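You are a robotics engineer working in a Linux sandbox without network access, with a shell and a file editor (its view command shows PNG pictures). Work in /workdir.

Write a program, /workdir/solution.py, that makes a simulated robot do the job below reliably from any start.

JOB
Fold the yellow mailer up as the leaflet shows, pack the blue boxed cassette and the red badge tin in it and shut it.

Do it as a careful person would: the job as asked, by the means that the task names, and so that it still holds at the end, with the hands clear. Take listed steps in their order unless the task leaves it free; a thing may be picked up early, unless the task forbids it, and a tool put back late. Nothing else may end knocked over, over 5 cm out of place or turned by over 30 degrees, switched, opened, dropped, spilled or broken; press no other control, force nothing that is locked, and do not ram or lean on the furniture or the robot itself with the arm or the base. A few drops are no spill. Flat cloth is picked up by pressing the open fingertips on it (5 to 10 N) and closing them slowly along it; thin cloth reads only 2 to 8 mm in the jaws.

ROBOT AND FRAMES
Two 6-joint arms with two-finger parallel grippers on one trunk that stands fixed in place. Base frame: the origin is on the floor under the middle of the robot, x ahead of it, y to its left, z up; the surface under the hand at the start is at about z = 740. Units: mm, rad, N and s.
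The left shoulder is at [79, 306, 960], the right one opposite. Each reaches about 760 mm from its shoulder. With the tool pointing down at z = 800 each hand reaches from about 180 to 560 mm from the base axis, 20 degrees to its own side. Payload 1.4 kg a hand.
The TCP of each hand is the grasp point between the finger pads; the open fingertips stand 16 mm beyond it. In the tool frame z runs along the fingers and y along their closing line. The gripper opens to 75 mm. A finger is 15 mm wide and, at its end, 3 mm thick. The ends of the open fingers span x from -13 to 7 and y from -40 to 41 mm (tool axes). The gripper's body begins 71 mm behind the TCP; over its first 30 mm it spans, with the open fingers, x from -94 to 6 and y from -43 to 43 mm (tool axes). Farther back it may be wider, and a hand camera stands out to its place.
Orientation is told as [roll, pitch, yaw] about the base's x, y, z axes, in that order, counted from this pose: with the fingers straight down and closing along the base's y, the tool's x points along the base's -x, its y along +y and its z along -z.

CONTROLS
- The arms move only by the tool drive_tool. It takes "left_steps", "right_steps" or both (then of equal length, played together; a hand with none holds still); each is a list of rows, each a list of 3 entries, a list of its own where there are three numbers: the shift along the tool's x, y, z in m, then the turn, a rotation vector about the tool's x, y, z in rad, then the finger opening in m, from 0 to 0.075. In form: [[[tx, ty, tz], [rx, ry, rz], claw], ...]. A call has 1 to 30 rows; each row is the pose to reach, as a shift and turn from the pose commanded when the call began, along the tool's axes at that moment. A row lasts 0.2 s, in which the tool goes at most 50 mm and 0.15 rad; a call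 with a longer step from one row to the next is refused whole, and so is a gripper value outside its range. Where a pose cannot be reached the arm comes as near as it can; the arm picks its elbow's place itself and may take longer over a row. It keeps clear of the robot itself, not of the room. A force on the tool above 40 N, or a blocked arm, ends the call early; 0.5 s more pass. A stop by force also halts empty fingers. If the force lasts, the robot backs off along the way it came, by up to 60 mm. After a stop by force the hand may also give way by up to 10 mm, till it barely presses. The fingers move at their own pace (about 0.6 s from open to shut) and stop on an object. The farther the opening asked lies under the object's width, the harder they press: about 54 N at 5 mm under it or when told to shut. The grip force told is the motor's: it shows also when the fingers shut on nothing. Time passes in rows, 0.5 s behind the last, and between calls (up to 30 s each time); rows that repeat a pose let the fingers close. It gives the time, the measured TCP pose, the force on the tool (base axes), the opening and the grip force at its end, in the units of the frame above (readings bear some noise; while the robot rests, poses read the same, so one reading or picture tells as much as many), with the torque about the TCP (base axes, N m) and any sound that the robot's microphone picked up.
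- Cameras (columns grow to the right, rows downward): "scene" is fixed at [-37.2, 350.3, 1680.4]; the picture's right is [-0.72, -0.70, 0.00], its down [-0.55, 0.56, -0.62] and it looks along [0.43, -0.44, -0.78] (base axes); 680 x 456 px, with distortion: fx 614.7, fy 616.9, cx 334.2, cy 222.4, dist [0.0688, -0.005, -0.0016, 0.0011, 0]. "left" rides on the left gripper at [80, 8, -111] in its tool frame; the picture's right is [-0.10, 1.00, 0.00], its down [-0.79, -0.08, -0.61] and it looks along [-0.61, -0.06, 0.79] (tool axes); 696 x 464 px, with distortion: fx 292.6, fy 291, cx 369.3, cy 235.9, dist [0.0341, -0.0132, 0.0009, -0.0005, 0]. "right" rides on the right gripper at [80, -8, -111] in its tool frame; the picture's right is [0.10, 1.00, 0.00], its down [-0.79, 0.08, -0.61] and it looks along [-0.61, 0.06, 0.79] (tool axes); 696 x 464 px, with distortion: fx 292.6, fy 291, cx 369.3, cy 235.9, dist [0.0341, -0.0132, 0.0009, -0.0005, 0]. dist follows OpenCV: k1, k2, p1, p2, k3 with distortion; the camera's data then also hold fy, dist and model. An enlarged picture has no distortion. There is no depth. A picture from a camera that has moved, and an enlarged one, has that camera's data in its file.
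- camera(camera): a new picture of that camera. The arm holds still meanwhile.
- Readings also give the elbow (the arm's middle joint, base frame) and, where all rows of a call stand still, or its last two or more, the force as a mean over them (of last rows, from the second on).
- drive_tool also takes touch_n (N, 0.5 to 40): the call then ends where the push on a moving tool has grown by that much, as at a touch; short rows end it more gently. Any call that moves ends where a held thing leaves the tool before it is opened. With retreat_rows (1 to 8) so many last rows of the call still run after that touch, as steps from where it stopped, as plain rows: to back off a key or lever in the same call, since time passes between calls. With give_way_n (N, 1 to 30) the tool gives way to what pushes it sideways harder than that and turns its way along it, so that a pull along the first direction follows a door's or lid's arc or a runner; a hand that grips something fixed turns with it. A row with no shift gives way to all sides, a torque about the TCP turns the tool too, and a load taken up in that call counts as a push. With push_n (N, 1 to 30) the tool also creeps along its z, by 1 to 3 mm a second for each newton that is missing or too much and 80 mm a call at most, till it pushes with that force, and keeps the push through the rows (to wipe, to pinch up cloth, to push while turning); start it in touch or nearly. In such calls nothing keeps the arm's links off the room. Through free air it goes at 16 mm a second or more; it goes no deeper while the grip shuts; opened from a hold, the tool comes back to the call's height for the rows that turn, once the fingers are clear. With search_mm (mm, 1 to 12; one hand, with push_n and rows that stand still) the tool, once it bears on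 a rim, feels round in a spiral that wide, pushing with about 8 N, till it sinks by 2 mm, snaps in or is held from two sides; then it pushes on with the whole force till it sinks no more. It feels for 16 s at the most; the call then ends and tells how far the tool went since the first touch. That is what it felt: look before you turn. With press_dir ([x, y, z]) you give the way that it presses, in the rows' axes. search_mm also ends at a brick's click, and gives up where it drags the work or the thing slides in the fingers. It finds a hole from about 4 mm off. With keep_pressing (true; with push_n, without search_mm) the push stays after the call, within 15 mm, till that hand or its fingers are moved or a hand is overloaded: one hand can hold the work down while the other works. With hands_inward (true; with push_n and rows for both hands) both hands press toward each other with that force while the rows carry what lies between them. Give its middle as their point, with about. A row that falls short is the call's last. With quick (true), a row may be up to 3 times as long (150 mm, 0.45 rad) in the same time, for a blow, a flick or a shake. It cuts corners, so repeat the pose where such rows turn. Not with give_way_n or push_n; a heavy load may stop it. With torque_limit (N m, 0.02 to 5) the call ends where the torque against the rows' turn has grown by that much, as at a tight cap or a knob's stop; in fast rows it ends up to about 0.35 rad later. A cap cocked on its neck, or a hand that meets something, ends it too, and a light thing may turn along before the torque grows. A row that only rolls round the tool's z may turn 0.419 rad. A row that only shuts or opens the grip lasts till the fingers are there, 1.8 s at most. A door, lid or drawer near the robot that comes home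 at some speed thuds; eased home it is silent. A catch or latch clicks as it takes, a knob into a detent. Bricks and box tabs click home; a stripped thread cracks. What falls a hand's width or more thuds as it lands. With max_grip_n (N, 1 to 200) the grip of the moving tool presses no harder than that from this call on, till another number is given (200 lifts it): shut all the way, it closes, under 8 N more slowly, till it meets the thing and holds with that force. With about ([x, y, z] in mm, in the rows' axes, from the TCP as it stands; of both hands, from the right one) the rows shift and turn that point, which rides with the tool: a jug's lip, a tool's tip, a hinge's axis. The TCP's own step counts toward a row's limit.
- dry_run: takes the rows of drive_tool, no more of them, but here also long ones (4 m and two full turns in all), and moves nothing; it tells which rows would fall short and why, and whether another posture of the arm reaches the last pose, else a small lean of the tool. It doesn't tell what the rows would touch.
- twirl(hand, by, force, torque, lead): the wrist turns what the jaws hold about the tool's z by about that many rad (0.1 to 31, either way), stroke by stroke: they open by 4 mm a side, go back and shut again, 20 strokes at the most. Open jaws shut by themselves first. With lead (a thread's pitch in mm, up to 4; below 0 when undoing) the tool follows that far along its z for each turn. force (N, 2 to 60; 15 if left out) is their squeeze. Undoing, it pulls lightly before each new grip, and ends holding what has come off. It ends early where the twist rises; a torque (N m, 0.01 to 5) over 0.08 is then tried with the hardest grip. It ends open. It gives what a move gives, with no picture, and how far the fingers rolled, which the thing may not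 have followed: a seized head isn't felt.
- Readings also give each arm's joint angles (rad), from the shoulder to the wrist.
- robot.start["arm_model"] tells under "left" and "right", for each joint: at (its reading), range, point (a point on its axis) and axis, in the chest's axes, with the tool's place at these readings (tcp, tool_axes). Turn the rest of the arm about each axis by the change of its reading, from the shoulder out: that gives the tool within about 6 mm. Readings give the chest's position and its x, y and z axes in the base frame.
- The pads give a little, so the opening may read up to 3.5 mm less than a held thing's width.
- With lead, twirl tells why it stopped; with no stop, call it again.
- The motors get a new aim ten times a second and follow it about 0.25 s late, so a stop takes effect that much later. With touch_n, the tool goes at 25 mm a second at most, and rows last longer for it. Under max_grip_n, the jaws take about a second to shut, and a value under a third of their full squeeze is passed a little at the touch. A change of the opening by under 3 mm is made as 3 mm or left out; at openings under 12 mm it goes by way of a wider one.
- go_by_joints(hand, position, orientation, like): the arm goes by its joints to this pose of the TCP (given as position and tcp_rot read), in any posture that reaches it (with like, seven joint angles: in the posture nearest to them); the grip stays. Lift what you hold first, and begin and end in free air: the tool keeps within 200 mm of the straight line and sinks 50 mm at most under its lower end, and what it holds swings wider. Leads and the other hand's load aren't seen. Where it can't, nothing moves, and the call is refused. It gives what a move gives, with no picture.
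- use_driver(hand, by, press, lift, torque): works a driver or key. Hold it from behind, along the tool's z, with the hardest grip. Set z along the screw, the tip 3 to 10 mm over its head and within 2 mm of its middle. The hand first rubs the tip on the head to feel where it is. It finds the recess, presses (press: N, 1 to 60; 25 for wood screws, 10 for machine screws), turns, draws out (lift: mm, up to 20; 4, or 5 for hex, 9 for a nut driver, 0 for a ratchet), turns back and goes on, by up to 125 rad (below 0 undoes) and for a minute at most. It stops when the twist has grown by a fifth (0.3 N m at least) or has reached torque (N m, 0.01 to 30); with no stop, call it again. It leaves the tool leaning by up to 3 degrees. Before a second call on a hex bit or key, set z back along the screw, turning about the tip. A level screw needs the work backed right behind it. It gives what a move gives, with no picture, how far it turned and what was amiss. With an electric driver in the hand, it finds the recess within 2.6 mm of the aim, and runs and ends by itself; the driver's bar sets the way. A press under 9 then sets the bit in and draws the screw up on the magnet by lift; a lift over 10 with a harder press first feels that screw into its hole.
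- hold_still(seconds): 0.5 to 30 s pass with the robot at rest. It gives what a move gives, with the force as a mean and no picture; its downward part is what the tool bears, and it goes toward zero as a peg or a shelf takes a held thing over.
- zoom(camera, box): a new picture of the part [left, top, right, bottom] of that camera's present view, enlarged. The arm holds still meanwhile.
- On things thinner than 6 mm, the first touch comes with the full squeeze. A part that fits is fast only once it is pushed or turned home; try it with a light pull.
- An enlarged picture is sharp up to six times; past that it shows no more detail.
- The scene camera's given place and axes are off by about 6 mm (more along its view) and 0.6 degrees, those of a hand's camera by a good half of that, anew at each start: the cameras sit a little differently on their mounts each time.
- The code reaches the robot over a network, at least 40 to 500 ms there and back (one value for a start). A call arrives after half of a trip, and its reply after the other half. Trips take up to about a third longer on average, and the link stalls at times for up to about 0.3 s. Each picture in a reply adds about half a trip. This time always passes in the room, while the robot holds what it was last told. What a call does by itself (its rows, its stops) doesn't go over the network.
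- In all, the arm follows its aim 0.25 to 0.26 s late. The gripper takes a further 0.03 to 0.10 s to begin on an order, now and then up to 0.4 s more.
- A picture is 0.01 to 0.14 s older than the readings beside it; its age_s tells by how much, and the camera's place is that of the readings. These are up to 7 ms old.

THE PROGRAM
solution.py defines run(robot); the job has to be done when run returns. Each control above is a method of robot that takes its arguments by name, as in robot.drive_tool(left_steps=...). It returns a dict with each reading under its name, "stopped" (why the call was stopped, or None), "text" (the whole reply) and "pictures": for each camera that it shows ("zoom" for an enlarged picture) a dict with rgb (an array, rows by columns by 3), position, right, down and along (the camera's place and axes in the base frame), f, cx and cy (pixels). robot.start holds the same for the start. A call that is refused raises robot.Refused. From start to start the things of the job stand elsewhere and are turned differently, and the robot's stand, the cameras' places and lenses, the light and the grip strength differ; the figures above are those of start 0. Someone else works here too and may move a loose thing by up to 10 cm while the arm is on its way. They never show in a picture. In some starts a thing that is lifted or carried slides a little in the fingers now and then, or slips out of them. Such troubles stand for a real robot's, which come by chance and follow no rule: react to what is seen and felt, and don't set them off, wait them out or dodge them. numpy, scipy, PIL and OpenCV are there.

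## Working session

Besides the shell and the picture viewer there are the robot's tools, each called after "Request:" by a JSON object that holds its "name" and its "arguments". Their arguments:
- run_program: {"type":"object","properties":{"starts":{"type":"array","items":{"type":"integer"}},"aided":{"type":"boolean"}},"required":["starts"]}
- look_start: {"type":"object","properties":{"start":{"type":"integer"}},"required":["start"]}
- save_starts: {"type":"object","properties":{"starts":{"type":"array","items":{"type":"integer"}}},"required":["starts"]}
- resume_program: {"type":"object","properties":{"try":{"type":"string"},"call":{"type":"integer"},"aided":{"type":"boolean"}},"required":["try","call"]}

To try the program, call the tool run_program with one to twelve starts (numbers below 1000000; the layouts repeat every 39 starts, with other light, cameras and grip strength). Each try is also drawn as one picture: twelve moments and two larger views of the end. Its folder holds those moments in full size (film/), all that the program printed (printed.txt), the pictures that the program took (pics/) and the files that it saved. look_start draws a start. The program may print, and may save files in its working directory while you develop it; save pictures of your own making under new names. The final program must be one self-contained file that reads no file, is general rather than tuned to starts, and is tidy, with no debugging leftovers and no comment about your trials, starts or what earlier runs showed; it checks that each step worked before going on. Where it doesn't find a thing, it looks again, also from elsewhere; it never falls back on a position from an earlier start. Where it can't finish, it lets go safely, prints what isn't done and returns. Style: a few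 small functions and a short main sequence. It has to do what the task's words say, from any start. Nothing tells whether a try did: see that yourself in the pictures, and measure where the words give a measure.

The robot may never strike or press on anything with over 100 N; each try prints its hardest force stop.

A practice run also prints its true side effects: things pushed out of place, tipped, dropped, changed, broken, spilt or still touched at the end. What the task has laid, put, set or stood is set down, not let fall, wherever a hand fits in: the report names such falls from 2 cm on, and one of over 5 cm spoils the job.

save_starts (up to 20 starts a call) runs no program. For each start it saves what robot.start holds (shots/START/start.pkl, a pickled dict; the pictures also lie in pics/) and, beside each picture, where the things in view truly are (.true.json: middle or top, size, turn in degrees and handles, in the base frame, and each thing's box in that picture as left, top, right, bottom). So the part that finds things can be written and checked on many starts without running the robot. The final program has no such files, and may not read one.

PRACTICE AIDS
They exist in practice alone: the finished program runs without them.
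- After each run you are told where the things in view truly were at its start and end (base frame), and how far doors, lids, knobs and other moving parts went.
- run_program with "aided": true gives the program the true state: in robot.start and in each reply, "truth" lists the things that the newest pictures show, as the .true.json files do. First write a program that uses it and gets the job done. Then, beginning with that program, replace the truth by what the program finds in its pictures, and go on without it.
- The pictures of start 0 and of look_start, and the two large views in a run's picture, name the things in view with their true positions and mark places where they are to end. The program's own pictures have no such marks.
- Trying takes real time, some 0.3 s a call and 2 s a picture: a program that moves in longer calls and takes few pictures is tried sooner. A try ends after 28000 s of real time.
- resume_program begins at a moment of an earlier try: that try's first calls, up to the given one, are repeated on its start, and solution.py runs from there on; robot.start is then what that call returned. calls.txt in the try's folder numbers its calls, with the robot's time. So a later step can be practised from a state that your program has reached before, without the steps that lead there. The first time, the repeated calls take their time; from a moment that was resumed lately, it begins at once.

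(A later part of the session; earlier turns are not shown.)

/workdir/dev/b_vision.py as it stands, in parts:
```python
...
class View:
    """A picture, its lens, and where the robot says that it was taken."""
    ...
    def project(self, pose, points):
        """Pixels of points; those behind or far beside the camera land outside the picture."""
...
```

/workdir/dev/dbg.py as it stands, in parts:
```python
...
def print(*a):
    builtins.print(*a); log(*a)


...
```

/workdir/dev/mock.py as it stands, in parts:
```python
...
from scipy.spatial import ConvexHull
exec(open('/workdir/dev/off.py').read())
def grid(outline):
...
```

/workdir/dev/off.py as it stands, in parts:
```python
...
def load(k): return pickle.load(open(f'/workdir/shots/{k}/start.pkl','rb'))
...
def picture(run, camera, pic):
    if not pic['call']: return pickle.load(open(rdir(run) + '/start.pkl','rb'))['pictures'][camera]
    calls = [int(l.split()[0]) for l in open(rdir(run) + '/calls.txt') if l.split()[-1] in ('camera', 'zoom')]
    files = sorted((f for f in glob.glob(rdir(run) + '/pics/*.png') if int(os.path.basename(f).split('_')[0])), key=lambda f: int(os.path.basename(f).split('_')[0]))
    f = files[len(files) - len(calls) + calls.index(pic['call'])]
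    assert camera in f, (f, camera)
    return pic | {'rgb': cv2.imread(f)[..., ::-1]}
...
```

View /tmp/mont.png

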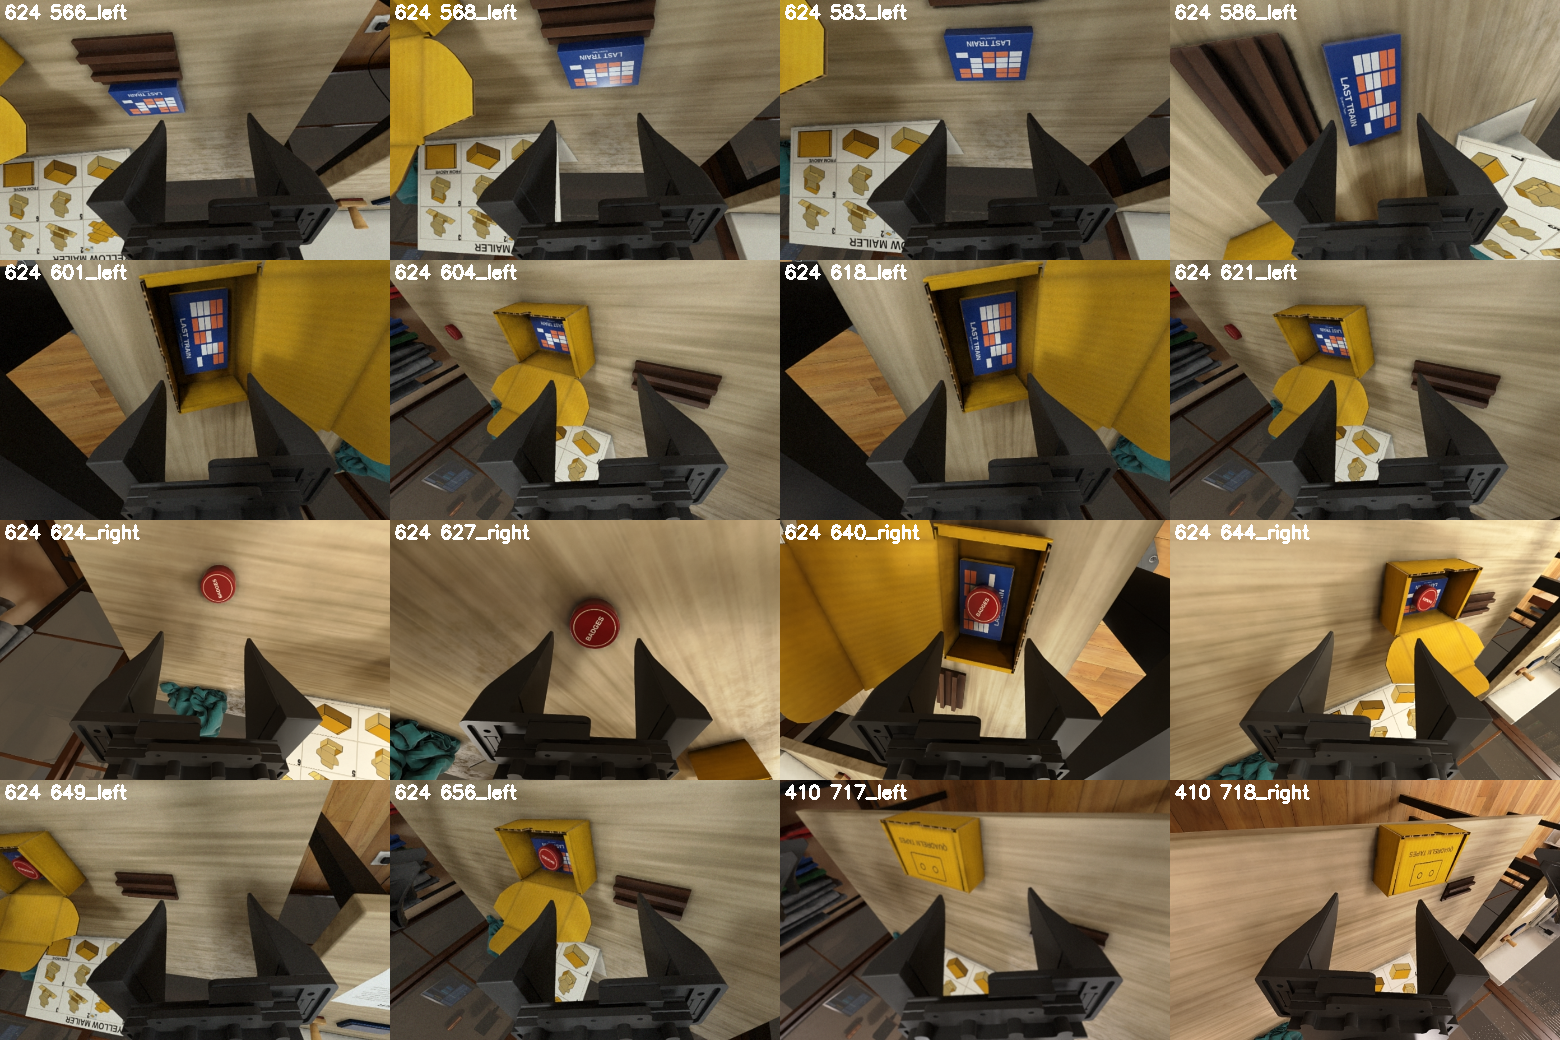

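```bash
cd /workdir && python3 - <<'E'
import glob,os,cv2,numpy as np
def pics(s): return sorted(glob.glob(f'runs/081_start{s}/pics/*.png'),key=lambda f:int(os.path.basename(f).split('_')[0]))
def lab(f):
    t=cv2.resize(cv2.imread(f),(390,260)); cv2.putText(t,os.path.basename(f)[:-4],(4,18),0,0.6,(255,255,255),2); return t
a=[f for f in pics(624) if int(os.path.basename(f).split('_')[0])<=566]
print([os.path.basename(f)[:-4] for f in a[-14:]])
fl=sorted(glob.glob('runs/081_start624/film/*.png'))
tiles=[lab(f) for f in a[-9:-1]]+[lab(f) for f in fl[6:10]]
cv2.imwrite('/tmp/mont.png',np.vstack([np.hstack(tiles[i:i+4]) for i in range(0,12,4)]))
E
cat > /tmp/edge.py <<'E'
exec(open('/workdir/dev/off.py').read())
ims=[]
for s in (20,7,37,6):
    st=load(s); p=st['pictures']['scene']; v=View('scene',p,None,None)
    im=cv2.resize(p['rgb'][...,::-1].copy(),None,fx=2,fy=2,interpolation=cv2.INTER_CUBIC)
    for x in (280,300,320,340):
        for y in range(-200,300,25):
            u=v.project(v.told,np.array([[x,y,740.]]))[0]*2+0.5
            cv2.circle(im,tuple(np.round(u).astype(int)),2,{280:(255,0,0),300:(0,255,0),320:(0,0,255),340:(255,0,255)}[x],-1)
    c=(v.project(v.told,np.array([[310,50,740.]]))[0]*2).astype(int)
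    x0,y0=np.clip(c[0]-190,0,980),np.clip(c[1]-220,0,470)
    t=im[y0:y0+440,x0:x0+380].copy(); cv2.putText(t,str(s),(4,18),0,0.6,(255,255,255),2); ims.append(t)
cv2.imwrite('/tmp/edge.png',np.hstack(ims))
E
python3 /tmp/edge.py
```

```text
['485_left', '514_left', '525_left', '532_left', '533_right', '536_left', '539_left', '542_left', '555_left', '556_right', '558_left', '561_left', '564_left', '566_left']
```

View /tmp/mont.png

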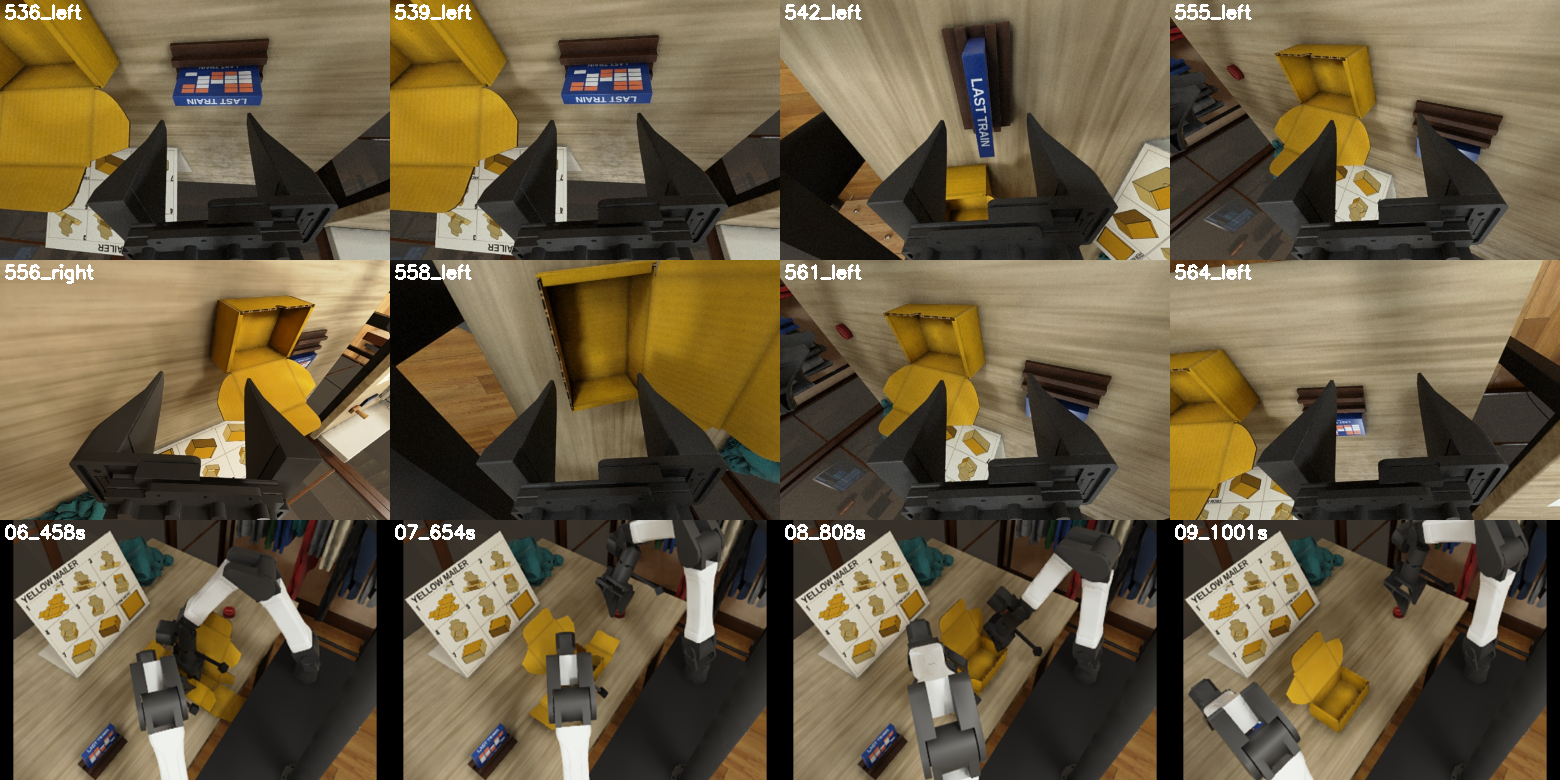

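View /tmp/edge.png

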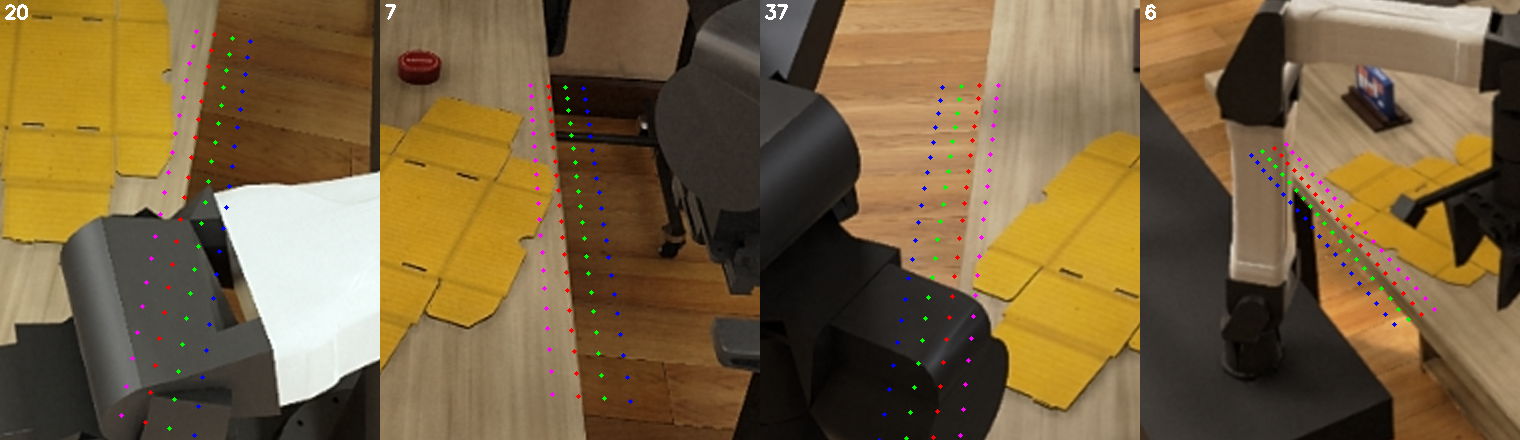

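```bash
cd /workdir && python3 - <<'E'
import glob,os,cv2,numpy as np
for s in (233,270,301,313,375,410,436,505,515,567,610,624):
    fs=sorted(glob.glob(f'runs/081_start{s}/pics/*.png'),key=lambda f:int(os.path.basename(f).split('_')[0]))
    out={'tin':[],'cas':[]}
    for f in fs:
        n=os.path.basename(f)[:-4]
        if 'scene' in n: continue
        im=cv2.GaussianBlur(cv2.imread(f).astype(np.float32),(0,0),0.7); b,g,r=np.moveaxis(im,2,0)
        yel=(g-b)/(g+b+15)>0.45
        for key,hand,m in (('tin','right',(r-g>0.27*(r+g+30))&(g-b<0.25*(r-g))),('cas','left',b-np.maximum(r,g)>0.25*(b+15))):
            if hand not in n: continue
            m=cv2.morphologyEx(m.astype(np.uint8),cv2.MORPH_CLOSE,np.ones((7,7),np.uint8))
            k,l,st,c=cv2.connectedComponentsWithStats(m)
            if k<2: continue
            i=1+st[1:,4].argmax()
            if st[i,4]>1800 and abs(c[i,0]-369)<110 and c[i,1]<280:
                ring=cv2.dilate((l==i).astype(np.uint8),np.ones((61,61),np.uint8))>0
                if yel[ring].mean()<0.2: out[key].append(int(n.split('_')[0]))
    print(s,out)
E
cmp solution.py bak/final_081.py && python3 -m py_compile solution.py && python3 -m pyflakes solution.py; grep -n -i -E 'trace|watch\(|pickle|truth|open\(|start [0-9]|run [0-9]' solution.py; grep -n '#' solution.py | cut -c1-150
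```

```text
233 {'tin': [21, 24, 28, 31, 44, 616, 619], 'cas': [17, 589, 592, 595]}
270 {'tin': [21, 24, 28, 31, 43, 584, 587, 601], 'cas': [9, 17, 558, 561, 564]}
301 {'tin': [21, 24, 28, 32, 44, 575, 578, 594], 'cas': [17, 549, 552, 555]}
313 {'tin': [21, 25, 28, 33, 45, 610, 614, 628], 'cas': [17, 584, 587, 591]}
375 {'tin': [22, 25, 29, 32, 45, 663, 666, 682], 'cas': [18, 637, 640, 645]}
410 {'tin': [23, 26, 30, 35, 48, 551, 554, 578, 582, 596], 'cas': [19, 525, 528, 533]}
436 {'tin': [21, 25, 28, 32, 45, 519, 522], 'cas': [18, 491, 494, 498]}
505 {'tin': [21, 25, 28, 32, 44, 312, 575, 579, 592], 'cas': [18, 548, 551, 554]}
515 {'tin': [22, 25, 29, 34, 45, 583, 586], 'cas': [18, 557, 560, 565]}
567 {'tin': [21, 24, 28, 34, 45, 578, 581, 595], 'cas': [17, 550, 553, 557]}
610 {'tin': [21, 25, 28, 32, 45, 578, 582, 596], 'cas': [18, 552, 555, 558]}
624 {'tin': [21, 24, 28, 40, 46, 57, 624, 627, 640], 'cas': [17, 536, 539, 542, 568, 583, 586]}
23:# ---------------------------------------------------------------- frames (4 x 4; mm, degrees)
80:# ---------------------------------------------------------------- the mailer's die cut
178:# ---------------------------------------------------------------- arms
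235:# ---------------------------------------------------------------- pictures
322:# ---------------------------------------------------------------- what is known of the scene
324:# The range and the step in which a crease's angle is sought.
601:# ---------------------------------------------------------------- tin and cassette in pictures
633:# ---------------------------------------------------------------- moving and looking
812:# ---------------------------------------------------------------- basic handling
1025:# ---------------------------------------------------------------- front and back walls
1093:# ---------------------------------------------------------------- ears and side walls
1161:# The inner fingertip's distance from the middle and its height, the hand's lean, and its opening.
1299:# ---------------------------------------------------------------- tin and cassette
1487:# ---------------------------------------------------------------- the lid
1489:# The angles of lid and tuck flap; the left hand's tilt, yaw and opening; its front fingertip's distance from the crease.
1664:# ---------------------------------------------------------------- the job
python3.13: No module named pyflakes
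```

```bash
cd /workdir && python3 - <<'E'
import glob,os,cv2,numpy as np
def pics(s,a,b): return [f for f in sorted(glob.glob(f'runs/081_start{s}/pics/*.png'),key=lambda f:int(os.path.basename(f).split('_')[0])) if a<=int(os.path.basename(f).split('_')[0])<=b]
def lab(f):
    t=cv2.resize(cv2.imread(f),(360,240)); cv2.putText(t,f.split('start')[1].split('/')[0]+' '+os.path.basename(f)[:-4],(4,18),0,0.6,(255,255,255),2); return t
fs=[f for f in pics(410,551,582) if 'right' in f][:8]; fs2=[f for f in pics(624,21,50) if 'right' in f][:8]
blank=np.zeros((240,360,3),np.uint8)
tiles=[lab(f) for f in fs]+[blank]*(8-len(fs))+[lab(f) for f in fs2]+[blank]*(8-len(fs2))
cv2.imwrite('/tmp/mont.png',np.vstack([np.hstack(tiles[i:i+4]) for i in range(0,16,4)]))
E
```

```text
(no output)
```

View /tmp/mont.png

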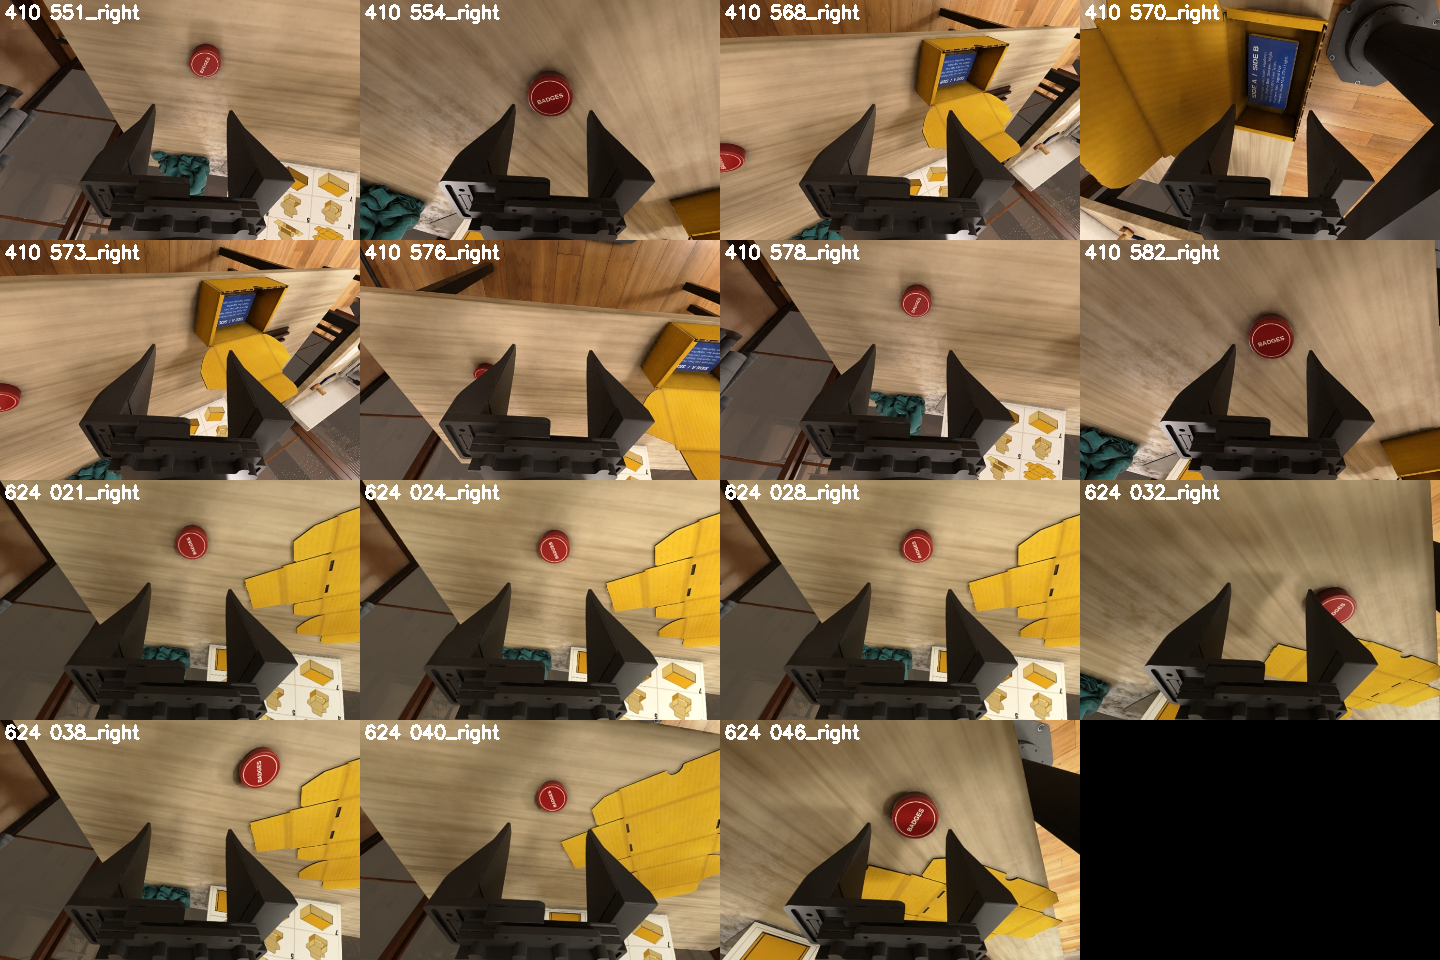

